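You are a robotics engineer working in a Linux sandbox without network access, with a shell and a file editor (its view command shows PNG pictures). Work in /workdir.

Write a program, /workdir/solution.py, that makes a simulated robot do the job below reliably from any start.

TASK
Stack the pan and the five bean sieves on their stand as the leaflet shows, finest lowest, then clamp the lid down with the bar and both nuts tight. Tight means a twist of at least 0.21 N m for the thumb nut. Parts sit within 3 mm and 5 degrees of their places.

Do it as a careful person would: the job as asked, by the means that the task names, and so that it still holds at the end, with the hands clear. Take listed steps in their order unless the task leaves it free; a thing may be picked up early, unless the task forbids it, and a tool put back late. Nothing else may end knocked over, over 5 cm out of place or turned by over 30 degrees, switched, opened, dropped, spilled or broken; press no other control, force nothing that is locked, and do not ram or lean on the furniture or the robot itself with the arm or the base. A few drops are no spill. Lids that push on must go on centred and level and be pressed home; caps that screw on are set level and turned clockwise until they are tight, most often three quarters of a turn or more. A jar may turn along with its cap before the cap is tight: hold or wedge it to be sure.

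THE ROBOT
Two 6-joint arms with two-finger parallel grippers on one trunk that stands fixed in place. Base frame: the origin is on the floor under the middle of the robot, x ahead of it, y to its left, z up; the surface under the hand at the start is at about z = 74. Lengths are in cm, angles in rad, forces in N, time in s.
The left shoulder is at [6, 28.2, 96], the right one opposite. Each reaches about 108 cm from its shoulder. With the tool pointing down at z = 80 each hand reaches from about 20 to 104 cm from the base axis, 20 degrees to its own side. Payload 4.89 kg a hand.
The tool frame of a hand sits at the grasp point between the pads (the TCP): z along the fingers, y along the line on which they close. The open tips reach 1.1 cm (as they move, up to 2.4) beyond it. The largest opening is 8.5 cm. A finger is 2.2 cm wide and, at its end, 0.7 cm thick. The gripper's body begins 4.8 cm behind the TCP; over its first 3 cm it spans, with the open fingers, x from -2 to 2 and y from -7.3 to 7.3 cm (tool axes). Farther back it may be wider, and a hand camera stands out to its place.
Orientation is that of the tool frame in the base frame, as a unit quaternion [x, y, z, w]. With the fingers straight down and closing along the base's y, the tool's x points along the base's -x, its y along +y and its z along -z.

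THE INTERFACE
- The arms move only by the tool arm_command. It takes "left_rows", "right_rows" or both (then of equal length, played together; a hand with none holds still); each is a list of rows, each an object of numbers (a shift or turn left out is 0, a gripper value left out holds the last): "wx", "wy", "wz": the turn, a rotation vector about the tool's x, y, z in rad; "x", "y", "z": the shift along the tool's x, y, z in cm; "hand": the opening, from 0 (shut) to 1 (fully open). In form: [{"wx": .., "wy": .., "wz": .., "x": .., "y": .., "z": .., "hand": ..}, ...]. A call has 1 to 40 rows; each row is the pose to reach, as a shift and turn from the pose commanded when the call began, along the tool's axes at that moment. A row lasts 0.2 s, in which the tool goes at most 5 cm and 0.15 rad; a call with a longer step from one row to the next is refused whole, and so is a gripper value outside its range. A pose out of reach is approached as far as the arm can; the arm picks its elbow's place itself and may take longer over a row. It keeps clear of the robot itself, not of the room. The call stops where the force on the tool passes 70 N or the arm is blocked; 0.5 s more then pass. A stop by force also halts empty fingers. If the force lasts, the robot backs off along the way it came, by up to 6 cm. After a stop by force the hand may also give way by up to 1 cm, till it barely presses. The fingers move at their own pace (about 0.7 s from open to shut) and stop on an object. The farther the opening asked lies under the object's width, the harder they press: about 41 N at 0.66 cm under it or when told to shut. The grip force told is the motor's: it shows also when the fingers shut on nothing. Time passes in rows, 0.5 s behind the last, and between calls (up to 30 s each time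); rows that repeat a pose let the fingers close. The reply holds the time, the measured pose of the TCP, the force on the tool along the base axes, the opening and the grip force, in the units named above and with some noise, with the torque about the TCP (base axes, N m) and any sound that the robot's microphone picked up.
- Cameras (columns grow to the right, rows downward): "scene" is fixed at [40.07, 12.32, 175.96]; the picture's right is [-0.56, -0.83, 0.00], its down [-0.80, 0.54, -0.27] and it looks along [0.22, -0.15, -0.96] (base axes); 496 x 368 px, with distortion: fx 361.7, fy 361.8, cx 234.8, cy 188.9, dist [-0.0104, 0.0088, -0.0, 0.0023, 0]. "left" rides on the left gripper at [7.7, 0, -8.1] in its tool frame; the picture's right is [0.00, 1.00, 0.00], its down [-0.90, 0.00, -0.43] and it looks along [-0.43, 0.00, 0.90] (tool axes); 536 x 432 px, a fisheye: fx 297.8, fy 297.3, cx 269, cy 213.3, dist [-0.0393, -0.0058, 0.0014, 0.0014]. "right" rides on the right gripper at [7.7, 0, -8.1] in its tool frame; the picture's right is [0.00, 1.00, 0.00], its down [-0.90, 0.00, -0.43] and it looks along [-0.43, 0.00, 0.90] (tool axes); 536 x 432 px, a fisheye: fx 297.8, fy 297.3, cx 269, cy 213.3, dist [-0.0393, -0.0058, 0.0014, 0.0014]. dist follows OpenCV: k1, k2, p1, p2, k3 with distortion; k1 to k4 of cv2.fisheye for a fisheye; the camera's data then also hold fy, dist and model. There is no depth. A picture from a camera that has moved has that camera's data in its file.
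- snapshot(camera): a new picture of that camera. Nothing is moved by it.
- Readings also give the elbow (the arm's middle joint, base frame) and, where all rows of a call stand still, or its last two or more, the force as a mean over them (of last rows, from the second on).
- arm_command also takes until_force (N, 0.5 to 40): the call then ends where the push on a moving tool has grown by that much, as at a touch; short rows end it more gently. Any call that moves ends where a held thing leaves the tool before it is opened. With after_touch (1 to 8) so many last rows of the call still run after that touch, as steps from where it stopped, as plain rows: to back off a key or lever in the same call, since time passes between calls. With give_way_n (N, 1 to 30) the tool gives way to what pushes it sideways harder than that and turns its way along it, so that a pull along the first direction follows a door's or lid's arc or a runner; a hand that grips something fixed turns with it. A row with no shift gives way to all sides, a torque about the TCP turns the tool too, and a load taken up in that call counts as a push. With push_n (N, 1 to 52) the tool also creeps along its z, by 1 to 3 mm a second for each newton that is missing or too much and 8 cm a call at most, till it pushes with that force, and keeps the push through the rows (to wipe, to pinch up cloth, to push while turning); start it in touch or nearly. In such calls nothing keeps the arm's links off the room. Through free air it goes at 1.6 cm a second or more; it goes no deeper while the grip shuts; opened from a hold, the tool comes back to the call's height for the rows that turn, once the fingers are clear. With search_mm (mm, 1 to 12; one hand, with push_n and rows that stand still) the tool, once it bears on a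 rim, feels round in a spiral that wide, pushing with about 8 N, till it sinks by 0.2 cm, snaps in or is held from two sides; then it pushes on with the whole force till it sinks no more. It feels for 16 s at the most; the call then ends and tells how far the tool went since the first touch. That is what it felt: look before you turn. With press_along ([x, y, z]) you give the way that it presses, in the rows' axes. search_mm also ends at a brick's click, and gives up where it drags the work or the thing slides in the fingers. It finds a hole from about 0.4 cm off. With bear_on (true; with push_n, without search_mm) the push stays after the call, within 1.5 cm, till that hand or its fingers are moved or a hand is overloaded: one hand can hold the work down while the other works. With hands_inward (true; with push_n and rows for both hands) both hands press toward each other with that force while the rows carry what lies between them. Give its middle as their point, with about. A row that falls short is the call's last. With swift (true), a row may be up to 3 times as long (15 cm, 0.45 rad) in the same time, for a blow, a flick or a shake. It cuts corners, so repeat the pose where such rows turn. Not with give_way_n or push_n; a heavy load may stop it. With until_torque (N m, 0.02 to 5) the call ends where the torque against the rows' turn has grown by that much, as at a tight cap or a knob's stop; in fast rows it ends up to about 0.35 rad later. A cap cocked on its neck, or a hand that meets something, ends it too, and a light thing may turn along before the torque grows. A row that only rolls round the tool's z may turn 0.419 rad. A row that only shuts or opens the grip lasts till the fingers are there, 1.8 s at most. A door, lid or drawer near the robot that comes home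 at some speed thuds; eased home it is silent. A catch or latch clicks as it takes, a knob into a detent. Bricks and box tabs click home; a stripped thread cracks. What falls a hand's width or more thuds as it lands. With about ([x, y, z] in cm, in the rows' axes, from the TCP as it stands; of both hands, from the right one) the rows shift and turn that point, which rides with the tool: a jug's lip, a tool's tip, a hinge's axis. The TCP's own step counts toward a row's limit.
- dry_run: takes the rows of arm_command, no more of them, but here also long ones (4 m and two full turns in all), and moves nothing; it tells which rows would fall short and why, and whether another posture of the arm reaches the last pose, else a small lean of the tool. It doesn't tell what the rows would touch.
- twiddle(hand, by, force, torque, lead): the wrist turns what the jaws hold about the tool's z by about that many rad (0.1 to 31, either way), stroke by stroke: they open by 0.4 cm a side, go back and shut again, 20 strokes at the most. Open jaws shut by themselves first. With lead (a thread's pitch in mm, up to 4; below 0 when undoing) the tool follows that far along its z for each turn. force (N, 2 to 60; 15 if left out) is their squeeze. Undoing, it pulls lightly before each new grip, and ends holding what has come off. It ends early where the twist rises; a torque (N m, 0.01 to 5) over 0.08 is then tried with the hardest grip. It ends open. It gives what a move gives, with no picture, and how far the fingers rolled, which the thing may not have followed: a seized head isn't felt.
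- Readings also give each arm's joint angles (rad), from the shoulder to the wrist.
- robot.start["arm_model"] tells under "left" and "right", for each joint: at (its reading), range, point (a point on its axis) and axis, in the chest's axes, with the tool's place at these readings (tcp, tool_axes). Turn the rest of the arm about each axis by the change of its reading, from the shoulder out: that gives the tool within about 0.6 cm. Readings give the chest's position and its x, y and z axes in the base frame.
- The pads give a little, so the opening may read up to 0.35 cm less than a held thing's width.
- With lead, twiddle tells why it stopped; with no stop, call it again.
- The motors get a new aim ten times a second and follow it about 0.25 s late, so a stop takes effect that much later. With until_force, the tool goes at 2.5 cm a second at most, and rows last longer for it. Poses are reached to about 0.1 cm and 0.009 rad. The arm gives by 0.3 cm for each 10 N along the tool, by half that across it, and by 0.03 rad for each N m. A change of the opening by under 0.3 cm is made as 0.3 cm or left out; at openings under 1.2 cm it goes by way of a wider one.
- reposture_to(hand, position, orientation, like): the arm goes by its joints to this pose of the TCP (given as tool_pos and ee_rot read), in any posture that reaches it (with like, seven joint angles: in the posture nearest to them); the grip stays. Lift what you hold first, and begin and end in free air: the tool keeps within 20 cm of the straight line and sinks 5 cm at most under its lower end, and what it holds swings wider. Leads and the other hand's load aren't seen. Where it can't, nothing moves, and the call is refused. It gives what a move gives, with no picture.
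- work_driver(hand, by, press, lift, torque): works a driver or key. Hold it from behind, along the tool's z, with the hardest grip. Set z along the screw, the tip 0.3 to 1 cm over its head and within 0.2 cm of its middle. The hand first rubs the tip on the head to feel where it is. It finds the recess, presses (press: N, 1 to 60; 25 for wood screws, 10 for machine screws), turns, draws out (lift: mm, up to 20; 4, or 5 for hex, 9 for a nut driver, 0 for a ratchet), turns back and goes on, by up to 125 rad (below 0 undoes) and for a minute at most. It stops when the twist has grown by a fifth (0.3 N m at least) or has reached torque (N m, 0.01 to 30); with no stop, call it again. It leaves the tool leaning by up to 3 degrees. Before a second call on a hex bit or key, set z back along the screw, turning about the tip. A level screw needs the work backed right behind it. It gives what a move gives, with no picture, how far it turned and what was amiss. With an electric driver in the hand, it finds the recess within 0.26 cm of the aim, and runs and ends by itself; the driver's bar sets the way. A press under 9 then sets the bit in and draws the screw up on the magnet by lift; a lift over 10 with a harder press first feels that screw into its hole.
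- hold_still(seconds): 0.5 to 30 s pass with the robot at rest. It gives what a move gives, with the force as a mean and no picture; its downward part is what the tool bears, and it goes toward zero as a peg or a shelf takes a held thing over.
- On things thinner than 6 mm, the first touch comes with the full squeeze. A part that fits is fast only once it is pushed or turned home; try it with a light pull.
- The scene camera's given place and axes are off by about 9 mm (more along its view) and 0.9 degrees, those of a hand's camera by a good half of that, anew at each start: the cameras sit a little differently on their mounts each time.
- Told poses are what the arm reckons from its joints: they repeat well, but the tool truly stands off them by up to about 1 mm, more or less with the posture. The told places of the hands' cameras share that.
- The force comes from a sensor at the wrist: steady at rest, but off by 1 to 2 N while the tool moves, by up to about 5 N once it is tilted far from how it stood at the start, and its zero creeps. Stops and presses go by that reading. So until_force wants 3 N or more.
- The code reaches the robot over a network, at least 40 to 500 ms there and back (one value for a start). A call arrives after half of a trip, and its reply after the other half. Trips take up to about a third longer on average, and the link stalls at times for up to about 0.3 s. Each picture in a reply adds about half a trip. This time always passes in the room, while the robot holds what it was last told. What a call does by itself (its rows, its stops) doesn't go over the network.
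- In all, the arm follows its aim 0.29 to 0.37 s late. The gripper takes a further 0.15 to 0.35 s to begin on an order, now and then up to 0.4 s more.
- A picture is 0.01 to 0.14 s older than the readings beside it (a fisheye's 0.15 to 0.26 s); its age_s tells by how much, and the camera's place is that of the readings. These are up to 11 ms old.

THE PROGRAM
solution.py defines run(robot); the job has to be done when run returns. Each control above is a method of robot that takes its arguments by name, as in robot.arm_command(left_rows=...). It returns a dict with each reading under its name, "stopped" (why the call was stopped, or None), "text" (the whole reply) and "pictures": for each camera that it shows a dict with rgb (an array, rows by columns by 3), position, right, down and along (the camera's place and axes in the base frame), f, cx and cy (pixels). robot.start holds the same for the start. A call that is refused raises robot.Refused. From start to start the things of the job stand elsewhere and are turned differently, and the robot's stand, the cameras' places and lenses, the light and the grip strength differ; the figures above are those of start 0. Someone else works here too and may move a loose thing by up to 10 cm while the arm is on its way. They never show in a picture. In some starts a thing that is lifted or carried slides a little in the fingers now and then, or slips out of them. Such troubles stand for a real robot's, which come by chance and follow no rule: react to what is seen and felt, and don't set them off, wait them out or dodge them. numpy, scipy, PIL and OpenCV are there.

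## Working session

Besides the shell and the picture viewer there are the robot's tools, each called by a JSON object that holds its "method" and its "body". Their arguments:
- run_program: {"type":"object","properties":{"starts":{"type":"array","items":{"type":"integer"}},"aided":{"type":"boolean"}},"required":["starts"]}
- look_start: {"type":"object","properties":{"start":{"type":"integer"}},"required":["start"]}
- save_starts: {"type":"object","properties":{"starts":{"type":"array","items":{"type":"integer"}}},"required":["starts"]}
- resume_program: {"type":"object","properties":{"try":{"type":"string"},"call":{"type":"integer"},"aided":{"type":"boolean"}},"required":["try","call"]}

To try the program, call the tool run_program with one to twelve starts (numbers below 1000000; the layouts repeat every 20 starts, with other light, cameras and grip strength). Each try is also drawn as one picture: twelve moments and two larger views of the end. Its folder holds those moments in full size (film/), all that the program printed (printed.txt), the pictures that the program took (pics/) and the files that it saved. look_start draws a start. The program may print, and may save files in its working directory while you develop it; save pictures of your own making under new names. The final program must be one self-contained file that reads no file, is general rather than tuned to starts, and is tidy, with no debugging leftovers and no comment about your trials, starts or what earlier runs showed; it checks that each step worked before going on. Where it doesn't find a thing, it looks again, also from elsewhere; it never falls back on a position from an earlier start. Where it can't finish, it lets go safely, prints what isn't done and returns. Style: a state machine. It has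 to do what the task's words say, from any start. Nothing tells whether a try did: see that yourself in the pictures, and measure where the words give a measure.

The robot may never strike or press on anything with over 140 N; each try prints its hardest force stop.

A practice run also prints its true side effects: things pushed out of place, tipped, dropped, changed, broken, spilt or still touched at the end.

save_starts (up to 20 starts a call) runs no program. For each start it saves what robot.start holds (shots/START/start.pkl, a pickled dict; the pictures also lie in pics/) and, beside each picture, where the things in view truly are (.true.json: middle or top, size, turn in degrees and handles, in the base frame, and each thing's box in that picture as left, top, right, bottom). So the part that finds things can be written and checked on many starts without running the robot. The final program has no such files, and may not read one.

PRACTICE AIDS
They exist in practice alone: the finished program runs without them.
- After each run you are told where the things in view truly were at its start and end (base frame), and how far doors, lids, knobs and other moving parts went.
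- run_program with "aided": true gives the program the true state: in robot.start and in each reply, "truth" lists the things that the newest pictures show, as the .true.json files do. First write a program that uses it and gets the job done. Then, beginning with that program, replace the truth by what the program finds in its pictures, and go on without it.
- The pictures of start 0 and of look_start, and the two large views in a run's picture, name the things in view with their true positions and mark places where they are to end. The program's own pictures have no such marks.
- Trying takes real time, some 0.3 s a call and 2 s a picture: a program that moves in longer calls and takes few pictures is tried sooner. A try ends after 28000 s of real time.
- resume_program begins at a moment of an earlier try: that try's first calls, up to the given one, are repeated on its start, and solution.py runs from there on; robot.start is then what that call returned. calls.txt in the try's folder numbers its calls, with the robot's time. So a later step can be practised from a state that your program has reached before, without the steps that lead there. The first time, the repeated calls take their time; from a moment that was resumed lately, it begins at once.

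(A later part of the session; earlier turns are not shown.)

```bash
cd /workdir; sed -n 1,420p src/e_job.py
```

```text
# ---------------------------------------------------------------- the job

BENCH = ((24, 104), (-66, 40))                                  # where loose parts are looked for
DEPTH = {"ring": 3.8, "lid": 4.1, "bar": 2.6, "nut": 2.8}       # height of the TCP over the foot of a gripped part
GIRTH = {"ring": 0.45, "lid": 1.8, "bar": 3.4, "nut": 2.95}     # opening when it is gripped
OPENING = {"ring": 2.05, "lid": 3.6, "bar": 4.3, "nut": 4.2}    # opening on the way down to it
ENTRY = {"ring": SPIGOT, "lid": SPIGOT, "bar": 2.3, "nut": 0.4}  # how far it slides into or over its seat
LEAD = 0.125 / (2 * np.pi)                                      # a nut's advance for each rad
FREE_RUN = 35.0                                                 # rad that a nut is spun, ending just clear of the bar
TWIST_AIM, TWIST_LEAST = 0.36, 0.28                             # N m; both leave a margin over the 0.21 asked for
AWKWARD = 12                                                    # cost of a plan above which dragging first is weighed
LEAFLET_SLOPE = 0.7                                             # how far its board leans back for each cm of height
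ATTEMPTS = 7


def lowest(entries):
    return min(entries, key=lambda entry: entry[0])


def alike(a, b):
    """From 0 to 1, how nearly two poses of a hand have the fingers in the same place."""
    lean, turn = np.linalg.norm(a[:3, 2] - b[:3, 2]), np.sin(yaw_of(a) - yaw_of(b))
    return np.exp(-(apart(a, b) / 3) ** 2 - (2 * turn) ** 2 - (4 * lean) ** 2)


def wall_grips(radius, height):
    """Grips on a ring's wall, in its frame, that lean along the wall and have a finger's corner at that height."""
    slant = frame(turn=(0, -np.pi / 6, 0)) @ frame((-1.1, 0, -fingertip(0)))
    return [hand_pose((0.2, side * radius, height), 0.0) @ slant for side in (-1, 1)]


class Thread:
    """A nut on its rod: the arm that works it, where that arm has its axis, and how far it has run."""

    def __init__(self, arm, axis):
        self.arm, self.axis = arm, axis
        self.turned, self.eased = 0.0, 0
        self.caught, self.tight, self.seen_home = False, False, False

    def hand(self, heading):
        foot = max(ROD_TOP - ENTRY["nut"] - LEAD * self.turned, BAR_SEAT + BAR_HEIGHT)
        return hand_pose((*self.axis, TABLE + foot + DEPTH["nut"]), heading)


class Job:
    """The state machine: each state is a method that does one step and returns the next state."""

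    def __init__(self, robot):
        self.arms = [Arm(robot, "left"), Arm(robot, "right")]
        self.stand, self.bar = stand(), bar()
        self.nuts = [nut("first nut"), nut("second nut")]
        self.layers = [pan(), *(sieve(name, hue) for name, hue in SIEVES.items()), lid()]
        self.order = [*self.layers, self.bar, *self.nuts]
        self.seats = {part: frame((0, 0, PLATE + PITCH * level)) for level, part in enumerate(self.layers)}
        self.seats[self.bar] = frame((0, 0, BAR_SEAT))
        for side, part in zip((-1, 1), self.nuts):
            self.seats[part] = frame((side * ROD, 0, ROD_TOP - ENTRY["nut"]))
        self.placed, self.threads = [], {}
        self.attempts = dict.fromkeys(self.order, 0)
        self.arm, self.part = self.arms[1], self.order[0]
        self.grasp = None               # pose of the hand that takes the part
        self.hold = None                # where the part lies in the tool's frame while it is held
        self.goal = None                # where the part is to go
        self.release = None             # pose of the hand that puts it there
        self.errand = None              # state that follows once it is gripped
        self.bedding = None             # the arm that bedded the bar in, and its pose
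        self.vacated = []               # places on the table that the stacked parts have left free
        self.bumps = []                 # grasps at which the fingers ran into something
        self.blocks = {arm: [] for arm in self.arms}    # grasps at which a link of the arm did
        self.wall = -60.0               # how far to the right the arms may go
        self.back = np.inf              # how far ahead the leaflet's foot may be

    def run(self):
        state = self.survey
        while state is not None:
            print('==', state.__name__, self.part.name, self.arm.side, 't', self.arm.robot.clock, 'call', self.arm.robot.n)  # dbg
            try:
                state = state()
            except (Trouble, self.arm.robot.Refused) as trouble:
                print(f"{self.part.name}: {trouble}")
                self.attempts[self.part] += 1
                if self.attempts[self.part] > ATTEMPTS + 2:
                    break
                state = self.recover if self.attempts[self.part] < ATTEMPTS else self.give_up
        self.report()

    def report(self):
        undone = [f"the {part.name} is not in place" for part in self.order if part not in self.placed]
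        undone += [f"the {part.name} is not tight" for part, thread in self.threads.items() if not thread.tight]
        if undone:
            print("Not done: " + "; ".join(undone) + ".")
        elif not all(thread.seen_home for thread in self.threads.values()):
            print("All is stacked and both nuts are tight, but they were not seen to lie on the bar.")
        else:
            print("Done: pan, sieves and lid are stacked, and the bar is clamped with both nuts tight.")

    # ------------------------------------------------------------ keeping track of things

    def others(self, part=None):
        return [other for other in (self.stand, *self.order) if other is not part and other.pose is not None]

    def unstacked(self, part=None):
        return [other for other in self.others(part) if other not in self.placed]

    def seat(self, part):
        return self.stand.pose @ self.seats[part]

    def on_stack(self, part, pose):
        return apart(pose, self.stand.pose) < ROD + 1 and pose[2, 3] > self.seat(part)[2, 3] - 1

    def put_stand(self, pose):
        self.stand.pose = pose
        for part in self.placed:
            part.pose = self.seat(part)

    def look(self):
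        view = self.arm.look()
        if self.hold is not None:
            self.part.pose = view.hand @ self.hold
        return view

    def find(self, part, views, area=BENCH):
        """Look for a part on the table; sets its pose and returns whether it was found.

        After a mishap it may lie any way up.
        """
        others, fallen = self.others(part), self.attempts.get(part)
        area = ((area[0][0], min(area[0][1], self.back + 4.5)), area[1])
        best = (0.3 if part.name == "pan" else 0.5 if fallen and part.kind == "nut" else 0.4, None)
        for view in views:
            own = [other for other in views if other.arm is view.arm and view.arm.calibrated]
            for certainty, pose in (fallen_sightings if fallen else sightings)(view, part, area, others):
                if len(own) > 1:
                    pose = fit(own, part, pose, others, 0.3)
                    certainty *= min(1.0, (agreement(own, part, pose, others) or 0.0) / 0.7) ** 2
                if part.pose is not None and apart(pose, part.pose) < 1.5:
                    certainty += 0.15
                best = max(best, (certainty, pose), key=lambda entry: entry[0])
            if best[0] > 0.55:
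                break
        print('      find', part.name, '%.2f' % best[0], fmt(best[1]) if best[1] is not None else None)  # dbg
        if best[1] is not None:
            part.pose = best[1]
        return best[1] is not None

    def find_near(self, part, view, span=12):
        x, y = part.pose[:2, 3]
        return self.find(part, [view], ((x - span, x + span), (y - span, y + span)))

    def find_on_stack(self, part, view):
        """Look for a part that lies on top of the stack, seated or askew."""
        seat, others = self.seat(part), self.unstacked(part)
        trials = [raised(seat, lift) for lift in (0, ENTRY[part.kind])]
        trials += [seat @ frame(0.5 * UP, 0.1 * direction(k * np.pi / 3)) for k in range(6)]
        pose = best_of(view, part, trials, others, 0.5 if part.kind == "nut" else 2.0)
        found = proof(view, part, pose, others) > 0.6 and pose[2, 3] > seat[2, 3] - 0.5
        print('      on stack', part.name, fmt(inverse(seat) @ pose), proof(view, part, pose, others))  # dbg
        if found:
            part.pose = pose
        return found

    def search(self, part):
        """Look for a part from one place after another, with either hand."""
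        spots = [((x, side * y, 110), heading) for heading in (np.pi, 0.6 * np.pi, 1.4 * np.pi)
                 for x, y in ((64, 14), (68, 34), (46, 30)) for side in (-1, 1)]
        spots.sort(key=lambda spot: (spot[1] != np.pi, (spot[0][1] > 0) != (self.arm.side == "left")))
        if part.pose is not None:
            x, y = part.pose[:2, 3]
            spots.insert(0, ((np.clip(x - 3, 42, 80), np.clip(y, -40, 35), 108), np.pi))
        for position, heading in spots:
            self.use(self.arms[int(position[1] < 0)])
            self.travel(self.arm.within_reach(hand_pose(position, heading)), opening=Arm.OPEN)
            if self.find(part, [self.look()]):
                return
        self.attempts[self.part] += 2
        raise Trouble(f"the {part.name} is nowhere to be seen")

    def watch_stand(self, view):
        """Bring the stand's pose up to date; returns False if the view shows that it has gone."""
        others = self.others(self.stand)
        pose = fit([view], self.stand, self.stand.pose, others, 0.4)
        share = agreement([view], self.stand, pose, others)
        print('      stand', fmt(pose), share)  # dbg
        if share is None:
            return True
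        if share < 0.55:
            before = self.stand.pose
            x, y = before[:2, 3]
            found = sightings(view, self.stand, ((x - 12, x + 12), (y - 12, y + 12)), self.unstacked(self.stand))
            if not found:
                return False
            pose = facing(max(found, key=lambda entry: entry[0])[1], before)
        self.put_stand(pose)
        return True

    def seated(self, view, part, seat, least=0.45):
        others = self.unstacked(part) + [other for other in self.nuts if other in self.placed and other is not part]
        pose = fit([view], part, seat, others, 0.3)
        pose = settle([view], part, pose, others, level_freedom(part) + (0, 0, 0.3, 0.05, 0.05, 0))
        error, share = inverse(seat) @ pose, proof(view, part, pose, others)
        print('      seated', part.name, fmt(error), share)  # dbg
        return (share > least and np.linalg.norm(error[:2, 3]) < 0.4 and abs(error[2, 3]) < 0.35
                and tilt_of(error) < (0.1 if part.kind == "nut" else 0.04))

    # ------------------------------------------------------------ planning

    def clearance(self, arm, pose, part, place):
        """The least gap between the arm and the other parts, on the way down to a part at some place."""
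        others = self.unstacked(part) if self.on_stack(part, place) else self.others(part)
        bodies = [(arm.underside(pose, OPENING[part.kind]), 0.0), *arm.links(pose)]
        if any(points[:, 2].min() - radius < TABLE for points, radius in bodies):
            return 0.0
        return min(gap_to(points, others) - radius for points, radius in bodies)

    def cost(self, arm, pose, part, place):
        """How awkward a pose of the hand is; infinite if it will not do."""
        if not arm.reaches(pose) or arm.right_edge(pose) < self.wall:
            return np.inf
        x, y, z = arm.underside(pose, OPENING[part.kind]).T
        gap = self.clearance(arm, pose, part, place)
        if gap < 0.2 or y.min() < min(self.wall + 3.3, place[1, 3] - 2.7):
            return np.inf
        near_wall = -58 - min(arm.right_edge(pose), y.min() - 3.3)
        near_leaflet = np.max(x - LEAFLET_SLOPE * (z - TABLE)) - self.back
        stretch = arm.posture(raised(pose, 10))[1]
        bumped = sum(alike(pose, bump) for bump in self.bumps)
        bumped += sum(4 * np.exp(-(apart(pose, block) / 6) ** 2) for block in self.blocks[arm])
        return (3 / gap * (gap < 3) + 0.25 * arm.roll_at(pose) ** 2 + 0.03 * stretch + 0.4 * max(0, stretch - 74)
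                + 0.4 * max(0, near_wall) + 4 * max(0, near_leaflet) + 6 * bumped)

    def grasps(self, part, place, makeshift=False):
        """(cost, pose) for the ways to grip a part; makeshift ones serve only to drag it."""
        headings = np.arange(24) * np.pi / 12 - yaw_of(place) if part.round else (0, np.pi)
        offsets = {"ring": [(0, side * (RING - WALL / 2), 0) for side in (-1, 1)],
                   "bar": [(x, 0, 0) for x in ((0, -4, 4, -7, 7) if makeshift else (0, -2, 2, -4, 4))]}
        leans = (0, -0.3, 0.3, -0.6, 0.6) if makeshift else (0,)
        height = DEPTH[part.kind] + 0.4 * makeshift
        return [(0.5 * abs(offset[0]) + 5 * abs(lean),
                 backed(place @ hand_pose(height * UP, heading) @ frame(offset + 2 * UP, (0, lean, 0)), 2))
                for heading in headings for offset in offsets.get(part.kind, [(0, 0, 0)]) for lean in leans]

    def deliveries(self, arm, part, hold, goal):
        """(cost, pose) for the ways in which a hand can bring a held part to a goal."""
        turn = yaw_of(goal) - heading_and_lean(goal @ inverse(hold))[0]
        turns = turn + np.arange(12) * np.pi / 6 if part.round else (0, np.pi)
        poses = [goal @ frame(turn=angle * UP) @ inverse(hold) for angle in turns]
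        return [(self.cost(arm, pose, part, goal), pose) for pose in poses]

    def plan(self, part, place):
        """The best (cost, arm, grasp) for bringing a part from a place to its seat."""
        best = (np.inf, None, None)
        for arm in self.arms:
            ends = {}
            for extra, grasp in self.grasps(part, place):
                cost = extra + self.cost(arm, grasp, part, place) + 1.5 * (arm is not self.arm)
                if cost < best[0]:
                    hold = inverse(grasp) @ place
                    key = tuple(hold[:2, 3].round(1) + 0.0)
                    if key not in ends:
                        ends[key] = self.deliveries(arm, part, hold, self.seat(part))
                    cost += min(end + 0.4 * abs(arm.roll_at(pose) - arm.roll_at(grasp)) for end, pose in ends[key])
                    best = lowest([best, (cost, arm, grasp)])
        return best

    def plan_drag(self, part):
        """The best (cost, arm, grasp, release) for dragging a part to where it can be taken."""
        cost, arm, grasp = lowest([(extra + self.cost(arm, grasp, part, part.pose), arm, grasp)
                                   for arm in self.arms for extra, grasp in self.grasps(part, part.pose, True)])
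        rim, others = carry(part.pose, part.solids[0].rim), self.others(part)
        room = min(0.5, gap_to(rim, others)) - 0.05
        options = [(np.inf, arm, grasp, None)]
        for way in direction(np.arange(12) * np.pi / 6):
            for distance in range(1, 19):
                shift = distance * way
                place = shifted(part.pose, shift)
                if gap_to(rim + shift, others) < room or np.isinf(self.cost(arm, shifted(grasp, shift), part, place)):
                    break
                if distance % 3 == 0:
                    total = cost + self.plan(part, place)[0] + 0.3 * distance
                    options.append((total, arm, grasp, shifted(grasp, shift)))
        return lowest(options)

    def leaning_grip(self, middle, heading, lean, base):
        """The hand across a nut, leaned about the line on which it closes, with its tips clear of the base."""
        pose = backed(hand_pose(middle, heading) @ frame(turn=(0, lean, 0)), 1.8)
        corner = pose[2, 3] - fingertip(GIRTH["nut"]) * np.cos(lean) - 1.1 * abs(np.sin(lean))
        return raised(pose, max(0.0, base + 0.25 - corner))

    def rate_places(self, part, places):
        """(cost, place) for those of the places on the table where there is room to put a part down."""
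        central, room = upright(*np.mean(BENCH, 1)), part.solids[0].half[0] + 0.3
        return [(max(0.0, 22 - apart(place, self.stand.pose)) + 0.15 * apart(place, central), place)
                for place in places if gap_to(place[None, :3, 3], self.others(part)) > room]

    def plan_turn(self, part):
        """The best (cost, arm, grasp, release) for turning a toppled nut by up to a right angle toward upright.

        Where there is no room for that, it is only carried to a free place.
        """
        middle, axis = carry(part.pose, UP), part.pose[:3, 2]
        base = TABLE + PLATE * (middle[2] > TABLE + PLATE)
        around = np.arange(12) * np.pi / 6
        ups = around if axis[2] < -0.5 else [np.arctan2(axis[1], axis[0])]      # the side that is to come up
        places = self.rate_places(part, self.vacated)
        options = [(np.inf, None, None, None)]
        for arm in self.arms:
            for back, start, end in ((0, -0.5, 1.0), (np.pi, 1.0, -0.5)):
                grasps = [(24 * lack, self.leaning_grip(middle, up + back, start + lack * (end - start), base))
                          for up in ups for lack in (0, 1 / 6, 1 / 3, 1 / 2, 1)]
                first, grasp = lowest([(extra + self.cost(arm, pose, part, part.pose), pose) for extra, pose in grasps])
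                for (extra, place), heading in product(places, around):
                    pose = self.leaning_grip(place[:3, 3] + NUT * UP, heading, end, TABLE)
                    options.append((first + extra + self.cost(arm, pose, part, place), arm, grasp, pose))
        return lowest(options)

    def plan_flip(self, part):
        """The best (cost, arm, grasp, release) for turning a sieve or pan by a right angle toward upright.

        From upside down it is taken by its spigot and stood on its side; from there it is taken by its rim.
        """
        turns = [frame(turn=angle * UP) for angle in np.arange(12) * np.pi / 6]
        wheel, grips = part.side @ frame(turn=np.pi * UP), wall_grips(RING - WALL / 2, 1.5)
        starts = [part.footing() @ wheel]
        ends = [(extra, place @ turn) for extra, place in self.rate_places(part, [*self.vacated, part.footing()])
                for turn in turns]
        if part.pose[2, 2] < -0.5:
            starts = [part.pose @ part.over @ turn for turn in turns]
            ends = [(extra + min(self.cost(arm, end @ wheel @ grip, part, end) for arm in self.arms for grip in grips),
                     end @ part.side @ part.over) for extra, end in ends]
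            grips = wall_grips(SPIGOT_RADIUS - 0.15, PITCH + 0.1)
        options = [(np.inf, None, None, None)]
        for arm, grip in product(self.arms, grips):
            first, grasp = lowest([(self.cost(arm, start @ grip, part, start), start @ grip) for start in starts])
            options += [(first + extra + self.cost(arm, end @ grip, part, end), arm, grasp, end @ grip)
                        for extra, end in ends]
        return lowest(options)

    def choose(self, part):
        """How to go about a part: (cost, arm, grasp, where the hand goes with it, the state that takes it there)."""
        if part.kind in ("nut", "ring") and tilt_of(part.pose) > 1:
            choice = (*(self.plan_turn if part.kind == "nut" else self.plan_flip)(part), self.turn_over)
            if np.isfinite(choice[0]) or tilt_of(part.pose) < 2:
                return choice
            part.pose = part.footing()      # from afar its two faces look alike, so it is worth a close look
        choice = (*self.plan(part, part.pose), None, self.lift)
        if choice[0] > AWKWARD and not self.on_stack(part, part.pose):
            choice = lowest([choice, (*self.plan_drag(part), self.drag_clear)])
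        return choice

    def delivery(self):
        """The pose of the hand that puts the held part at its goal."""
        arm = self.arm
        cost, pose = lowest([(cost + 0.4 * abs(arm.roll_at(pose) - arm.roll), pose)
                             for cost, pose in self.deliveries(arm, self.part, self.hold, self.goal)])
        if np.isinf(cost):
            raise Trouble("the hand cannot bring it to its place")
        return pose

    def aim(self):
        """Correct the delivery pose for the latest goal and hold."""
        turn = heading_and_lean(self.release)[0] - heading_and_lean(self.goal @ inverse(self.hold))[0]
        turn = turn if self.part.round else np.pi * np.round(turn / np.pi)
        self.release = self.goal @ frame(turn=turn * UP) @ inverse(self.hold)

    # ------------------------------------------------------------ moving

    def move(self, *targets, **options):
        if self.arm.go(*targets, **options):
            raise Trouble(f"the {self.arm.side} arm stopped: {self.arm.stopped}")

    def travel(self, target, height=TRAVEL, **options):
        self.move(*self.arm.route(target, height), **options)

    def rise(self):
        if self.arm.position[2] < TRAVEL - 0.3:
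            self.move(self.arm.within_reach(raised(self.arm.pose, TRAVEL - self.arm.position[2])))

    def park(self, arm):
        rest = hand_pose((40, -46 * arm.sign, 108), np.pi)
        if apart(arm.pose, rest) > 2 and arm.go(*arm.route(rest)):
            raise Trouble(f"the {arm.side} arm stopped: {arm.stopped}")

    def use(self, arm):
        self.park(self.arms[arm is self.arms[0]])
        self.arm = arm

    def overlook_stand(self):
        """A view of the whole stand from above."""
        arm = self.arm
        spot = self.stand.pose[:3, 3] + 5 * unit(self.stand.pose[:3, 1] * np.sign(-self.stand.pose[0, 1]))
        self.travel(arm.within_reach(hand_pose((*spot[:2], TRAVEL + 2), 0.95 * np.pi)), opening=Arm.OPEN)
        view = self.look()
        if not self.watch_stand(view):
            before = self.stand.pose
            self.search(self.stand)
            self.put_stand(facing(self.stand.pose, before))
            raise Trouble("the stand has moved")
        return view

    def gripping(self):
        girth = GIRTH[self.part.kind]
        return girth - 0.3 < self.arm.width < girth + 0.5

    def check_hold(self):
        """Look at the held part, note where it lies in the fingers, and return the view."""
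        view = self.look()
        hold = in_hand(view, self.part, self.hold) if self.gripping() else None
        if hold is None:
            raise Trouble("it is not in the hand as it should be")
        self.hold, self.part.pose = hold, view.hand @ hold
        return view

    def let_go(self):
        if self.hold is not None:
            self.part.pose = self.arm.pose @ self.hold
        self.arm.grip(OPENING[self.part.kind])
        self.hold = None

    # ------------------------------------------------------------ states: finding and taking
```

```bash
cd /workdir; sed -n 420,835p src/e_job.py
```

```text
    def survey(self):
        """Look over the bench with both hands, and let each measure its camera round the stand."""
        views = []
        for x, y, z in ((54, 26, 114), (70, 30, 108)):
            routes = [arm.route(hand_pose((x, -arm.sign * y, z), np.pi)) for arm in self.arms]
            if go_together(self.arms, routes, Arm.OPEN):
                raise Trouble("the arms stopped on their way to look round")
            views += [arm.look() for arm in self.arms]
        if not self.find(self.stand, views):
            self.search(self.stand)
        for arm in self.arms:
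            self.use(arm)
            spot = self.stand.pose[:2, 3] + 7 * unit(arm.base[:2] - self.stand.pose[:2, 3])
            ahead = np.pi + arm.posture(hand_pose((*spot, TRAVEL), np.pi))[0]
            for turn, back, z in ((-1.7, 0, 104), (-0.6, 5, 112), (0.6, 0, 104), (1.7, 2, 108)):
                self.travel(arm.within_reach(hand_pose((spot[0] - back, spot[1], z), ahead + turn)))
                views.insert(0, arm.look())
            self.measure_camera([view for view in views if view.arm is arm])
        for part in sorted(self.order, key=lambda part: part.name == "pan"):
            if part.pose is None:
                self.find(part, views)
        if all(part.pose is not None for part in self.nuts):
            self.pair_nuts()
        if all(part.pose is not None for part in self.order):
            self.back = max(part.pose[0, 3] for part in self.others()) + 6.5
        self.wall = min(self.wall, *(part.pose[1, 3] - 20 for part in self.others()))
        return self.approach

    def pair_nuts(self):
        """The nut nearer to the stand goes first, and on the rod that is farther from the other nut."""
        first, second = self.nuts
        first.pose, second.pose = sorted((first.pose, second.pose), key=lambda pose: apart(pose, self.stand.pose))
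        if apart(self.seat(first), second.pose) < apart(self.seat(second), second.pose):
            self.seats[first], self.seats[second] = self.seats[second], self.seats[first]

    def measure_camera(self, views):
        arm, marks = self.arm, []
        for part in (self.stand, *self.layers[1:-1], self.bar):
            if self.find(part, views) if part.pose is None else any(self.find_near(part, view, 3) for view in views):
                marks.append(part)
        if self.stand in marks:
            for part, pose in zip(marks, calibrate(arm, views, marks, self.others)):
                part.pose = pose
            arm.calibrated = (agreement(views[:4], self.stand, self.stand.pose, self.others(self.stand)) or 0) > 0.6
        print('      mount', arm.side, arm.mount.round(4), [part.name for part in marks], fmt(self.stand.pose))  # dbg
        if not arm.calibrated:
            arm.mount, self.stand.pose = np.zeros(6), None
            raise Trouble(f"the {arm.side} camera could not be measured")

    def approach(self):
        """Go over the next part until it is seen to lie where the grasp was planned."""
        part = self.part = next(part for part in self.order if part not in self.placed)
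        if self.attempts[part] >= ATTEMPTS:
            return self.give_up
        if part.pose is None:
            self.search(part)
        for _ in range(5):
            cost, arm, grasp, self.release, self.errand = self.choose(part)
            planned = part.pose
            if np.isinf(cost):
                raise Trouble("no hand can get at it")
            self.use(arm)
            self.travel(arm.within_reach(raised(backed(grasp, 3), 6)), opening=OPENING[part.kind])
            view = self.look()
            if not (self.on_stack(part, planned) and self.find_on_stack(part, view) or self.find_near(part, view)):
                self.search(part)
                continue
            part.pose = facing(part.pose, planned, part.round)
            self.grasp = part.pose @ inverse(planned) @ grasp
            print('      grasp', arm.side, fmt(self.grasp), 'cost %.1f' % cost, 'moved %.2f' % apart(self.grasp, grasp), 'gap %.2f' % self.clearance(arm, self.grasp, part, part.pose), self.errand.__name__, self.release is not None and fmt(self.release))  # dbg
            if (apart(self.grasp, grasp) < 1.2 and np.abs(self.grasp - grasp)[:3, :3].max() < 0.15
                    and self.clearance(arm, self.grasp, part, part.pose) > 0.1):
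                return self.take
        raise Trouble("it does not stay where it is seen")

    def take(self):
        """Go down and grip the part."""
        arm, near = self.arm, backed(self.grasp, 3)
        self.move(raised(near, 3), near, speed=2.5)
        if arm.touch(self.grasp, speed=0.5):
            (self.blocks[arm] if "blocked" in arm.stopped else self.bumps).append(self.grasp)
            raise Trouble("the arm met something on the way down")
        arm.grip(0)
        print('      grip', arm.width, arm.force, fmt(arm.pose))  # dbg
        if not self.gripping():
            raise Trouble("the fingers did not close on it")
        return self.errand

    def lift(self):
        """See how the part lies in the fingers, and take it up."""
        arm, part = self.arm, self.part
        hold = inverse(arm.pose) @ part.pose
        hold[:2, 3] = (inverse(self.grasp) @ part.pose)[:2, 3]
        view = self.look()
        if part.kind == "nut" and self.attempts[part] and tilt_of(way_up(view, (arm.pose @ hold)[:3, 3], ())[1]) > 1:
            raise Trouble("it is the wrong way up")
        self.hold = in_hand(view, part, hold)
        if self.hold is None:
            raise Trouble("it is not between the fingers as it should be")
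        if part.kind != "nut" and part.pose[2, 3] < TABLE + 0.1:
            self.vacated.append(part.pose)
        self.move(raised(self.grasp, 2), speed=1.0)
        return self.sight

    def drag_clear(self):
        """Drag the gripped part over the table to where there is room to take it."""
        shift = (self.release - self.grasp)[:3, 3] * (1, 1, 0)
        if self.arm.touch(shifted(self.grasp, shift), force=12, speed=0.5):
            raise Trouble("it caught on something while it was dragged")
        self.part.pose = shifted(self.part.pose, shift)
        self.let_go()
        self.attempts[self.part] += 1
        return self.approach

    def turn_over(self):
        """Lay the gripped part down on a free place, turned toward standing on its foot."""
        ring = self.part.kind == "ring"
        self.part.pose = self.release @ inverse(self.grasp) @ self.part.pose
        self.move(raised(self.grasp, 2), speed=1.0)
        self.travel(raised(self.release, 2), TRAVEL + 4 * ring, speed=3.5)
        self.arm.touch(raised(self.release, -0.3 if ring else -1), speed=0.25)
        print('      laid', fmt(self.arm.pose), fmt(self.release), self.arm.width, self.arm.force)  # dbg
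        self.let_go()
        self.move(backed(self.arm.pose, 3), speed=1.0)
        self.attempts[self.part] += 1
        return self.approach if ring else self.locate

    # ------------------------------------------------------------ states: stacking

    def sight(self):
        """Bring the camera over the place where the part goes, and measure that place."""
        arm, part = self.arm, self.part
        for _ in range(3):
            self.goal = self.seat(part)
            self.release = self.delivery()
            inward = np.sign(self.release[:3, 1] @ (arm.base - self.release[:3, 3]))
            beside = {"lid": (-7.5, 0, 0), "bar": (-5, 11 * inward, 0)}.get(part.kind, (-3, 0, 0))
            spot = self.release @ frame(beside)
            self.travel(arm.within_reach(raised(spot, TRAVEL - spot[2, 3])), speed=3.5)
            view, before = self.check_hold(), self.stand.pose
            if self.watch_stand(view) and apart(before, self.stand.pose) < 1.5:
                self.goal = self.measure_seat(view)
                return self.lower
        raise Trouble("the stand is not where it was")

    def measure_seat(self, view):
        """Where the part has to go, by the rod that it goes over or the part that it will rest on."""
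        part, seat = self.part, self.seat(self.part)
        if part.kind == "nut":
            mark, expected, others = rod_tip(), raised(seat, ENTRY["nut"]), [part]
        elif self.placed:
            mark = self.placed[-1]
            expected, others = mark.pose, self.unstacked()
        else:
            return seat
        pose = fit([view], mark, expected, others, 0.3)
        off = pose[:3, 3] - expected[:3, 3]
        print('      mark', mark.name, fmt(pose), agreement([view], mark, pose, others), 'off', off.round(2))  # dbg
        if (agreement([view], mark, pose, others) or 0) < 0.55:
            return seat
        if part.kind == "bar":
            return shifted(seat, off / 2)
        return shifted(seat, off - unit(off) * min(0.04 * (part.kind != "nut"), np.linalg.norm(off)))

    def shortfall(self):
        """How far the held part is above its goal."""
        return (self.arm.pose @ self.hold - self.goal)[2, 3]

    def lower(self):
        """Lower the part on to its seat and feel that it gets all the way down; if not, try a little aside."""
        arm, part = self.arm, self.part
        entry = ENTRY[part.kind]
        play = min(0.4, 0.6 * entry)
        self.aim()
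        self.move(*arm.route(raised(self.release, entry + 3.5), arm.position[2]), speed=3.5)
        for aside in (np.zeros(3), np.zeros(3), *(0.2 * direction(np.array([0, 2, 4, 1, 3, 5]) * np.pi / 3))):
            self.check_hold()
            self.aim()
            target = shifted(self.release, aside)
            self.move(raised(target, entry + 2), raised(target, entry + 0.6), speed=1.2)
            touched = arm.touch(raised(target, -0.7), speed=0.25)
            print('      touched', touched, 'short %.2f' % self.shortfall(), (arm.pose - target)[:2, 3].round(2), arm.force)  # dbg
            if not self.gripping():
                raise Trouble("it slipped from the fingers")
            if not touched:
                raise Trouble("there is nothing under it")
            if self.shortfall() > play:
                self.check_hold()
            if self.shortfall() <= play:
                return {"bar": self.bed_in, "nut": self.mount_nut}.get(part.kind, self.inspect)
            self.move(raised(arm.pose, 1.5), speed=1.0)
        raise Trouble("it does not go down on to its seat")

    def bed_in(self):
        """Stir the bar under a light push, so that it does not hang on the rods just short of the lid."""
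        self.bedding = (self.arm, self.arm.pose)
        self.arm.stir()
        print('      bedded short %.2f' % self.shortfall(), self.arm.force)  # dbg
        return self.inspect

    def inspect(self):
        """Let go, and see from above that the part has stayed on its seat."""
        self.let_go()
        self.rise()
        view = self.look()
        self.watch_stand(view)
        if not self.seated(view, self.part, self.seat(self.part)):
            raise Trouble("it does not sit right")
        return self.accept

    def accept(self):
        self.placed.append(self.part)
        self.put_stand(self.stand.pose)
        return self.approach

    # ------------------------------------------------------------ states: the nuts

    def mount_nut(self):
        """The nut stands on the tip of its rod: give it its first turn, unless it lies askew in the fingers."""
        arm, hold = self.arm, self.hold
        self.threads[self.part] = Thread(arm, carry(arm.pose, hold[:3, 3] * (1, 0, 1))[:2])
        self.hold = None
        self.accept()
        if np.linalg.norm(heading_and_lean(arm.pose)[1]) < 0.04:
            self.catch(hold[0, 3])
        else:
            self.leave_nut()
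        return self.start_thread

    def catch(self, pivot=0.0):
        """Turn the gripped nut under a light push, then pull to feel whether the thread holds it."""
        arm, thread = self.arm, self.threads[self.part]
        angle = min(2.6, Arm.ROLL - arm.roll)
        arm.spin(angle, 0, step=0.14, pivot=pivot, push_n=6)
        low = arm.position[2]
        print('      pushed', angle, arm.position, arm.force, arm.twist)  # dbg
        arm.send([row(frame(-lift * UP)) for lift in (0.2, 0.4, 0.55, 0.55, 0.55)])
        print('      pull', arm.position[2] - low, arm.force, arm.width)  # dbg
        if self.gripping() and arm.position[2] - low < 0.15:
            thread.caught, thread.turned = True, angle
        arm.send([row(frame(0.4 * UP))] * 2)

    def wind_back(self):
        """Bring the open hand round the nut, with the wrist at the start of its range; returns the pose to grip in."""
        thread = self.threads[self.part]
        self.use(thread.arm)
        arm = self.arm
        pose = thread.hand(np.pi + arm.posture(thread.hand(0))[0] + Arm.ROLL - 0.05)
        if np.linalg.norm(arm.position - pose[:3, 3]) < 1:
            arm.spin(0.05 - Arm.ROLL - arm.roll, OPENING["nut"])
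        else:
            self.travel(raised(pose, 3), opening=OPENING["nut"])
            arm.touch(pose, speed=0.5)
        if arm.stopped:
            raise Trouble("the fingers met something beside it")
        return pose

    def check_nut(self):
        """The fingers have to be on the nut; if it has left its rod, it is a loose part again."""
        if not self.gripping():
            self.placed.remove(self.part)
            del self.threads[self.part]
            raise Trouble("it is not on its rod")

    def grip_nut(self):
        """Take the nut afresh with the hardest grip; returns the twist that is read before it is gripped."""
        start = self.wind_back()
        zero = self.arm.twist
        self.arm.spin(0, 0, start=start)
        self.check_nut()
        return zero

    def screw(self, angle, rise):
        """Turn the gripped nut slowly; returns whether the twist rose by that much before the stroke's end."""
        stopped = self.arm.spin(angle, 0, step=0.04, until_torque=rise)
        if stopped and "torque" not in stopped:
            raise Trouble(f"the {self.arm.side} arm stopped: {stopped}")
        return bool(stopped)

    def start_thread(self):
        """Take the nut afresh and turn it until its thread has caught."""
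        for _ in range(5):
            if self.threads[self.part].caught:
                return self.run_down
            self.grip_nut()
            self.catch()
        raise Trouble("its thread does not catch")

    def leave_nut(self):
        self.let_go()
        self.rise()

    def run_down(self):
        """Spin the nut on, stroke by stroke, to just over the bar, so that the bar stays level."""
        thread = self.threads[self.part]
        while thread.turned < FREE_RUN - 0.5:
            start = self.wind_back()
            arm, unloaded = self.arm, self.arm.force
            angle = min(2 * Arm.ROLL - 0.1, FREE_RUN - thread.turned)
            if arm.spin(angle, GIRTH["nut"] - 0.4, LEAD * angle, start=start):
                raise Trouble(f"the {arm.side} arm stopped: {arm.stopped}")
            self.check_nut()
            thread.turned += angle
            thread.axis = thread.axis + np.clip(0.025 * (arm.force - unloaded)[:2], -0.15, 0.15)
            print('      stroke %.2f %.2f' % (angle, thread.turned), thread.axis.round(2), unloaded, arm.force, arm.twist, arm.width)  # dbg
        return self.feel_nut

    def feel_nut(self):
        """The nut should still turn freely; if it does not, the bar hangs on the rods, short of the lid."""
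        thread = self.threads[self.part]
        self.grip_nut()
        resisted = self.screw(1.0, 0.13)
        print('      felt', resisted, self.arm.roll, self.arm.twist, self.arm.force)  # dbg
        if resisted and self.bedding and thread.eased < 2:
            return self.free_bar
        thread.turned += 1.0
        if len(self.threads) == len(self.nuts):
            return self.tighten
        self.leave_nut()
        return self.approach

    def free_bar(self):
        """Ease the nut off, take the bar again and bed it in."""
        thread, (arm, grasp) = self.threads[self.part], self.bedding
        self.arm.spin(1.5 - self.arm.roll, OPENING["nut"])
        self.arm.spin(-3.0, 0)
        thread.turned, thread.eased = FREE_RUN - 4.0, thread.eased + 1
        self.leave_nut()
        self.use(arm)
        self.travel(raised(grasp, 3), opening=OPENING["bar"])
        if not arm.touch(grasp, speed=0.5):
            arm.grip(0)
            arm.stir()
            print('      bedded again', arm.position - grasp[:3, 3], arm.force, arm.width)  # dbg
        self.leave_nut()
        return self.run_down

    def twist_nut(self):
        """Turn the nut slowly with the hardest grip; returns whether it twice stood the twist aimed at.

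        Where the fingers slip over its ribs before that, the next stroke aims lower.
        """
        stood = 0
        for aim in np.linspace(TWIST_AIM, TWIST_LEAST, 4):
            zero, arm = self.grip_nut(), self.arm
            while arm.roll < Arm.ROLL - 0.3:
                angle, rise = min(1.4, Arm.ROLL - arm.roll), max(0.05, aim - (arm.twist - zero))
                stood += self.screw(angle, rise)
                print('      twist aim %.2f rise %.2f roll %.2f twist %.2f zero %.2f' % (aim, rise, arm.roll, arm.twist - zero, zero), stood, arm.force, arm.width)  # dbg
                if stood == 2:
                    return True
        return False

    def tighten(self):
        """Tighten the nuts in turn, try the one done first again, and see that each lies on the bar."""
        for self.part in (self.nuts[1], *self.nuts):
            thread = self.threads[self.part]
            thread.tight = self.twist_nut()
            if not thread.tight:
                raise Trouble("it does not come tight")
            self.leave_nut()
            seat = self.seat(self.part)
            home = raised(seat, TABLE + BAR_SEAT + BAR_HEIGHT - seat[2, 3])
            thread.seen_home = self.seated(self.look(), self.part, home)
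        return self.finish

    def finish(self):
        for arm in self.arms:
            self.park(arm)

    # ------------------------------------------------------------ states: after a mishap

    def recover(self):
        """Get the hand clear, and go on from what is known of the part."""
        self.arm.rest()
        if not all(arm.calibrated for arm in self.arms):
            return self.survey
        if self.hold is not None and self.gripping():
            return self.sight if self.attempts[self.part] % 2 else self.set_down
        self.let_go()
        self.rise()
        return self.start_thread if self.part in self.threads else self.locate

    def put_back(self):
        """Put the held part down where it was taken."""
        self.travel(raised(self.grasp, 4), speed=3.5)
        self.arm.touch(raised(self.grasp, -0.5), speed=0.4)

    def set_down(self):
        self.put_back()
        self.let_go()
        self.rise()
        return self.locate

    def locate(self):
        """Find the part again, on the stack or on the table."""
        part = self.part
        if part.pose is not None and apart(part.pose, self.stand.pose) < 14 and part.kind != "nut":
            view = self.overlook_stand()
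            if self.seated(view, part, self.seat(part), 0.55):
                return self.accept
            if self.find_on_stack(part, view):
                return self.approach
        self.search(part)
        return self.approach

    def give_up(self):
        if self.hold is not None and self.gripping():
            self.put_back()
        self.let_go()
        return self.finish


def run(robot):
    Job(robot).run()
```

```bash
cd /workdir; cat src/b_model.py; cat src/t_flip.py; cat src/z_dev.py
```

```text
# ---------------------------------------------------------------- the parts

BRIGHT = np.ones(3) / 3
ANY = np.zeros(3)


def tint(hue):
    """Weights on red, green and blue that answer to a hue and not to grey."""
    return np.cos(np.radians(hue - np.array([0, 120, 240]))) * 2 / 3


class Solid:
    """An upright cylinder (one half size) or box (two), or a hole of that form.

    `tone` is the colour measure that falls from inside to outside of its edges, None if these are not used.
    """

    def __init__(self, half, low, high, tone=None, x=0.0, hole=False, bevel=0.0, ledge=0.0, sides=False, spacing=0.4):
        self.half, self.round = np.broadcast_to(half, 2), np.isscalar(half)
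        self.low, self.high, self.middle = low, high, np.array([x, 0.0, 0.0])
        self.tone, self.hole, self.bevel, self.ledge, self.sides = tone, hole, bevel, ledge, sides
        if self.round:
            count = max(16, int(2 * np.pi * half / spacing))
            self.outward = direction(np.arange(count) * 2 * np.pi / count)
            self.rim = self.middle + half * self.outward
        else:
            rims, normals = [], []
            for k in range(4):
                steps = np.arange(-1, 1, spacing / half[1 - k % 2])[1:] * (half[1 - k % 2] - bevel)
                normal, along = direction(k * np.pi / 2), direction((k + 1) * np.pi / 2)
                rims.append(self.middle + half[k % 2] * normal + np.outer(steps, along))
                normals.append(np.tile(normal, (len(steps), 1)))
            self.rim, self.outward = np.vstack(rims), np.vstack(normals)
        if hole:
            self.outward = -self.outward

    def edges(self, eye):
        """Points of its outline as seen from the eye, with their tangents and the way out of the material."""
        facing = np.sum((eye - self.rim) * self.outward, 1) > 0
        upper, lower = np.flatnonzero(facing != (eye[2] > self.high)), np.flatnonzero(facing)
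        index, top = np.r_[upper, lower], np.arange(len(upper) + len(lower)) < len(upper)
        outward, along = self.outward[index], np.cross(UP, self.outward[index])
        points = self.rim[index] + np.where(top[:, None], self.high * UP, self.low * UP + self.ledge * outward)
        outward = outward + np.outer(np.where(top, 1, -1), UP)
        if self.bevel:
            normal = unit(np.cross(along, points - eye))
            points += self.bevel * (normal * np.sign(np.sum(normal * outward, 1))[:, None] - outward)
        if self.hole:
            share = (np.where(top, self.low, self.high) - eye[2]) / (points[:, 2] - eye[2])
            through = eye + share[:, None] * (points - eye) - self.middle
            keep = np.hypot(through[:, 0], through[:, 1]) < self.half[0] + 0.02 - self.ledge * top
            points, along, outward = points[keep], along[keep], outward[keep]
        if self.sides:
            heights = np.outer(np.arange(self.low + 0.2, self.high - 0.1, 0.4), UP)
            x, y, _ = eye - self.middle
            flank = np.arccos(min(self.half[0] / (np.hypot(x, y) + 1e-9), 0.5))
            for side in direction(np.arctan2(y, x) + np.array([flank, -flank])):
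                points = np.vstack([points, self.middle + self.half[0] * side + heights])
                along = np.vstack([along, np.tile(UP, (len(heights), 1))])
                outward = np.vstack([outward, np.tile(side, (len(heights), 1))])
        return points, along, outward

    def hides(self, eye, points, margin):
        """Which points lie behind it, seen from the eye."""
        start, ray = eye - self.middle, points - eye + 1e-9
        lower = np.r_[-self.half, self.low] - margin
        upper = np.r_[self.half, self.high] + margin
        a, b = (lower - start) / ray, (upper - start) / ray
        enter, leave = np.minimum(a, b).max(1), np.maximum(a, b).min(1)
        if self.round:
            square = np.sum(ray[:, :2] ** 2, 1)
            nearest = -(ray[:, :2] @ start[:2]) / square
            chord = np.sqrt(np.maximum(nearest ** 2 - (start[:2] @ start[:2] - upper[0] ** 2) / square, 0))
            enter, leave = np.maximum(enter, nearest - chord), np.minimum(leave, nearest + chord)
        return np.maximum(enter, 0) < np.minimum(leave, 1)

    def distance(self, points):
        """How far points are from it, taking it to reach down to the table."""
        flat = np.abs((points - self.middle)[:, :2])
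        beside = np.linalg.norm(flat, axis=1, keepdims=True) - self.half[0] if self.round else flat - self.half
        gaps = np.column_stack([beside, points[:, 2] - self.high])
        return np.linalg.norm(np.maximum(gaps, 0), axis=1) + np.minimum(gaps.max(1), 0)


class Part:
    """A thing of the job: what it looks like, and where it was last seen.

    `underside` holds the solids that it shows when it stands upside down, and `lie` is where it lies in its frame.
    """

    def __init__(self, name, kind, solids, hue=None, underside=None, lie=np.eye(4)):
        self.name, self.kind, self.solids, self.hue = name, kind, solids, hue
        self.underside, self.lie = underside, lie
        self.round = solids[0].round and abs(lie[2, 2]) > 0.5
        self.middle = (solids[0].low + solids[0].high) / 2
        self.over = frame(solids[0].high * UP, (0, np.pi, 0))
        self.side = frame((-self.middle, 0, solids[0].half[0]), (0, np.pi / 2, 0))
        self.pose = None

    def lying(self, lie):
        return Part(self.name, self.kind, self.solids, self.hue, self.underside, lie)

    def footing(self):
        """The upright frame on the table under its middle, facing the way that its top does."""
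        x, y, _ = carry(self.pose, self.middle * UP)
        return upright(x, y, TABLE, np.arctan2(self.pose[1, 2], self.pose[0, 2]))

    def edges(self, eye):
        place, solids = self.lie, self.solids
        if self.underside and carry(inverse(place), eye)[2] < solids[0].high / 2:
            place, solids = place @ self.over, self.underside
        eye, found = carry(inverse(place), eye), []
        for solid in solids:
            if solid.tone is not None:
                points, along, outward = solid.edges(eye)
                keep = np.ones(len(points), bool)
                for other in solids:
                    if other is not solid and other.high > solid.high and not other.hole:
                        keep &= ~other.hides(eye, points + (0.25, 0.25, 0) * outward, 0.02)
                found.append(np.hstack([points, along, outward, np.tile(solid.tone, (len(points), 1))])[keep])
        points, along, outward, tone = np.hsplit(np.vstack(found), 4)
        return carry(place, points), along @ place[:3, :3].T, outward @ place[:3, :3].T, tone


def gap_to(points, parts):
    """The least distance from the points to the parts."""
    return min(solid.distance(carry(inverse(part.pose), points)).min() for part in parts
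               for solid in part.solids if not solid.hole and solid.high - solid.low > 0.1)


RING, WALL, PITCH = 5.35, 0.35, 2.8
SPIGOT, SPIGOT_RADIUS, RING_TOP = 0.8, 4.95, 3.6
PLATE, ROD, ROD_TOP = 2.0, 7.6, 22.3
NUT, NUT_HEIGHT, BAR_HEIGHT, LID_TOP = 1.46, 1.6, 1.2, 1.25
BAR_SEAT = PLATE + 6 * PITCH + LID_TOP - 0.05
SIEVES = {"blue": 222, "green": 124, "yellow": 47, "orange": 23, "red": 1}      # finest first; hue
BRASS = 42


def circle(radius, height, tone=ANY, hole=False, spacing=0.4):
    return Solid(radius, height - 0.001, height, tone, hole=hole, spacing=spacing)


def ring_underside(tone):
    return [Solid(RING, 0, PITCH, tone), Solid(SPIGOT_RADIUS, PITCH, RING_TOP),
            Solid(SPIGOT_RADIUS - 0.3, PITCH - 0.1, RING_TOP, tone, hole=True)]


def sieve(name, hue):
    solids = [Solid(RING, SPIGOT, RING_TOP, tint(hue)),
              Solid(RING - WALL, 1.0, RING_TOP + 0.03, tint(hue), hole=True, ledge=0.3)]
    return Part(name, "ring", solids, hue, ring_underside(tint(hue)))


def pan():
    solids = [Solid(RING, SPIGOT, RING_TOP, ANY), circle(RING - 0.04, RING_TOP),
              Solid(RING - WALL, 1.0, RING_TOP, ANY, hole=True), circle(RING - WALL, RING_TOP, hole=True)]
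    return Part("pan", "ring", solids, None, ring_underside(ANY))


def wheel(ring):
    """A sieve or pan that stands on its side, where its flanks and its spigot make the outline."""
    body = Solid(RING, 0, RING_TOP, ring.solids[0].tone, ledge=SPIGOT_RADIUS - RING, sides=True)
    circles = [solid for solid in ring.solids if solid.high - solid.low < 0.1]
    return Part(ring.name, ring.kind, [body, *circles], ring.hue, ring.underside, ring.side)


def lid():
    return Part("lid", "lid", [Solid(RING, SPIGOT, LID_TOP), circle(RING, LID_TOP),
                               Solid(0.84, LID_TOP, 3.3, -BRIGHT, sides=True, spacing=0.2)])


def bar():
    holes = [Solid(radius, 0.05, BAR_HEIGHT, -BRIGHT, x, hole=True)
             for radius, x in ((0.5, -ROD), (1.05, 0), (0.5, ROD))]
    return Part("bar", "bar", [Solid((9.2, 1.7), 0, BAR_HEIGHT, -BRIGHT, bevel=0.05, spacing=0.3), *holes])


def nut(name):
    return Part(name, "nut", [Solid(NUT, 0.4, NUT_HEIGHT, tint(BRASS), spacing=0.3),
                              circle(NUT, NUT_HEIGHT, spacing=0.3), circle(0.42, NUT_HEIGHT, BRIGHT, hole=True)])


def fallen_nut():
    def disc_and_collar(disc, collar):
        return [Solid(NUT, *disc, ANY, sides=True, spacing=0.3), Solid(0.8, *collar, ANY, sides=True, spacing=0.25),
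                circle(0.42, NUT_HEIGHT, BRIGHT, hole=True)]

    return Part("nut", "nut", disc_and_collar((0.5, NUT_HEIGHT), (0, 0.5)), None,
                disc_and_collar((0, 1.1), (1.1, NUT_HEIGHT)))


def stand():
    solids = [Solid((9.8, 6.6), 0.4, PLATE, -BRIGHT, bevel=0.25)]
    for x in (-ROD, ROD):
        solids += [Solid(0.8, PLATE, PLATE + 0.8, ANY, x), Solid(0.4, PLATE + 0.8, ROD_TOP, ANY, x, sides=True)]
    return Part("stand", "stand", solids)


def rod_tip():
    return Part("rod", "rod", [Solid(0.4, -1.1, 0, BRIGHT, bevel=0.05, sides=True, spacing=0.1)])


def hand_solids(width):
    """The gripper as boxes, each with its frame in the tool's."""
    solids = [(frame(), Solid((2.0, 4.0), -9.0, -4.8))]
    for side in (-1, 1):
        for near, far, depth, low, high in ((0, 0.7, 1.1, -1.4, 2.4), (0.3, 1.5, 1.35, -3.0, 1.3),
                                            (0.2, 7.3 - width / 2, 2.0, -9.0, -2.2)):
            solids.append((frame((0, side * (width + near + far) / 2, 0)), Solid((depth, (far - near) / 2), low, high)))
    return solids



# test only: turn each ring upside down first, and let the program right it
def _tell(job):
    t = job.arm.robot.snapshot(camera='scene')['truth']; t = t['things'] if isinstance(t, dict) else t
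    name = {'pan': 'catch pan'}.get(job.part.name, job.part.name + ' sieve')
    print('TRUTH', job.part.name, [(x['centre'], x['tilt']) for x in t if name in x['name']], carry(job.part.pose, 1.8 * UP).round(1), round(np.degrees(tilt_of(job.part.pose))))
def _unflip(self, part):
    turns = [frame(turn=angle * UP) for angle in np.arange(12) * np.pi / 6]
    wheel, rim, spigot = part.side @ frame(turn=np.pi * UP), wall_grips(RING - WALL / 2, 1.5), wall_grips(SPIGOT_RADIUS - 0.15, PITCH + 0.1)
    ends = [(extra, place @ turn) for extra, place in self.rate_places(part, [*self.vacated, part.footing()]) for turn in turns]
    if part.pose[2, 2] > 0.5:
        starts, grips = [part.pose @ turn for turn in turns], rim
        ends = [(extra + min(self.cost(arm, end @ part.side @ part.over @ grip, part, end) for arm in self.arms for grip in spigot), end @ wheel) for extra, end in ends]
    else:
        starts, grips = [part.footing() @ part.side @ part.over], spigot
    options = [(np.inf, None, None, None)]
    for arm, grip in product(self.arms, grips):
        first, grasp = lowest([(self.cost(arm, start @ grip, part, start), start @ grip) for start in starts])
        options += [(first + extra + self.cost(arm, end @ grip, part, end), arm, grasp, end @ grip) for extra, end in ends]
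    return lowest(options)
_choose, _turn, _survey0 = Job.choose, Job.turn_over, Job.survey
def _survey(self):
    nxt = _survey0(self)
    k = int(self.stand.pose[0, 3] * 70) % 5
    self.todo = [self.layers[0], self.layers[2], self.layers[1 + 2 * (k % 2)]]
    self.order = self.order[:max(self.order.index(p) for p in self.todo) + 1] + self.order[max(self.order.index(p) for p in self.todo) + 1:]
    self.last = max(self.order.index(p) for p in self.todo)
    return nxt
def _choose2(self, part):
    if part in self.todo and part.pose[2, 2] < -0.5:
        self.todo.remove(part); self.attempts[part] = 1; print('INVERTED', part.name)
    if part in self.todo:
        c = _unflip(self, part)
        if np.isfinite(c[0]): return (*c, self.turn_over)
        print('SKIP', part.name); self.todo.remove(part)
    return _choose(self, part)
def _turn2(self):
    nxt = _turn(self); self.rise(); _tell(self)
    return self.locate if self.part in self.todo and self.part.pose[2, 2] < -0.5 else nxt
_accept = Job.accept
def _accept2(self):
    nxt = _accept(self)
    return self.finish if len(self.placed) > self.last else nxt
Job.survey, Job.choose, Job.turn_over, Job.accept = _survey, _choose2, _turn2, _accept2


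# ---- development logging
import pickle as _pickle, time as _time, sys as _sys, io as _io
class _Logged:
    def __init__(s, robot):
        s._r = robot; s.start = robot.start; s.Refused = robot.Refused; s.n = 0; s.past = []
        for _name, _call in globals().get('RESUMES', []):
            for _line in open('/workdir/runs/%s/calls.txt' % _name):
                _w = _line.split()
                if _w[0] == str(_call) and abs(float(_w[1]) - robot.start['clock']) < 0.3: globals()['RESUME'] = (_name, _call)
        if 'RESUME' in globals():
            with open('/workdir/runs/%s/log.pkl' % RESUME[0], 'rb') as f:
                s.past = [_pickle.load(f) for _ in range(RESUME[1] + 1)]
            s.start = s.past[0][2]; s.out = _sys.stdout; _sys.stdout = _io.StringIO()
        s.clock = s.start.get('clock')
        s.f = open('log.pkl', 'wb'); _pickle.dump(('start', {}, s.start), s.f); s.f.flush()
    def __getattr__(s, name):
        def call(**k):
            s.n += 1
            if s.n < len(s.past):
                was, _, r = s.past[s.n]
                if s.n == len(s.past) - 1 or was != name: _sys.stdout = s.out
                assert was == name, (s.n, was, name)
            else: r = getattr(s._r, name)(**k)
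            s.clock = r.get('clock', s.clock)
            _pickle.dump((name, k, r), s.f); s.f.flush()
            if r.get('stopped'): print('   [%d t=%s %s]' % (s.n, s.clock, r['stopped'][:90]))
            return r
        return call
_run = run
def run(robot):
    global _R
    out = _sys.stdout; _sys.stdout = open('dbg.txt', 'w', buffering=1)
    _R = _Logged(robot); t = _time.time()
    try: _run(_R)
    finally:
        _sys.stdout.flush(); _sys.stdout = out
        for line in open('dbg.txt'):
            if line[0] not in ' =': print(line[:110].rstrip())
        print('calls', _R.n, 'real', round(_time.time() - t), 'cpu', round(_time.process_time(), 1))
```

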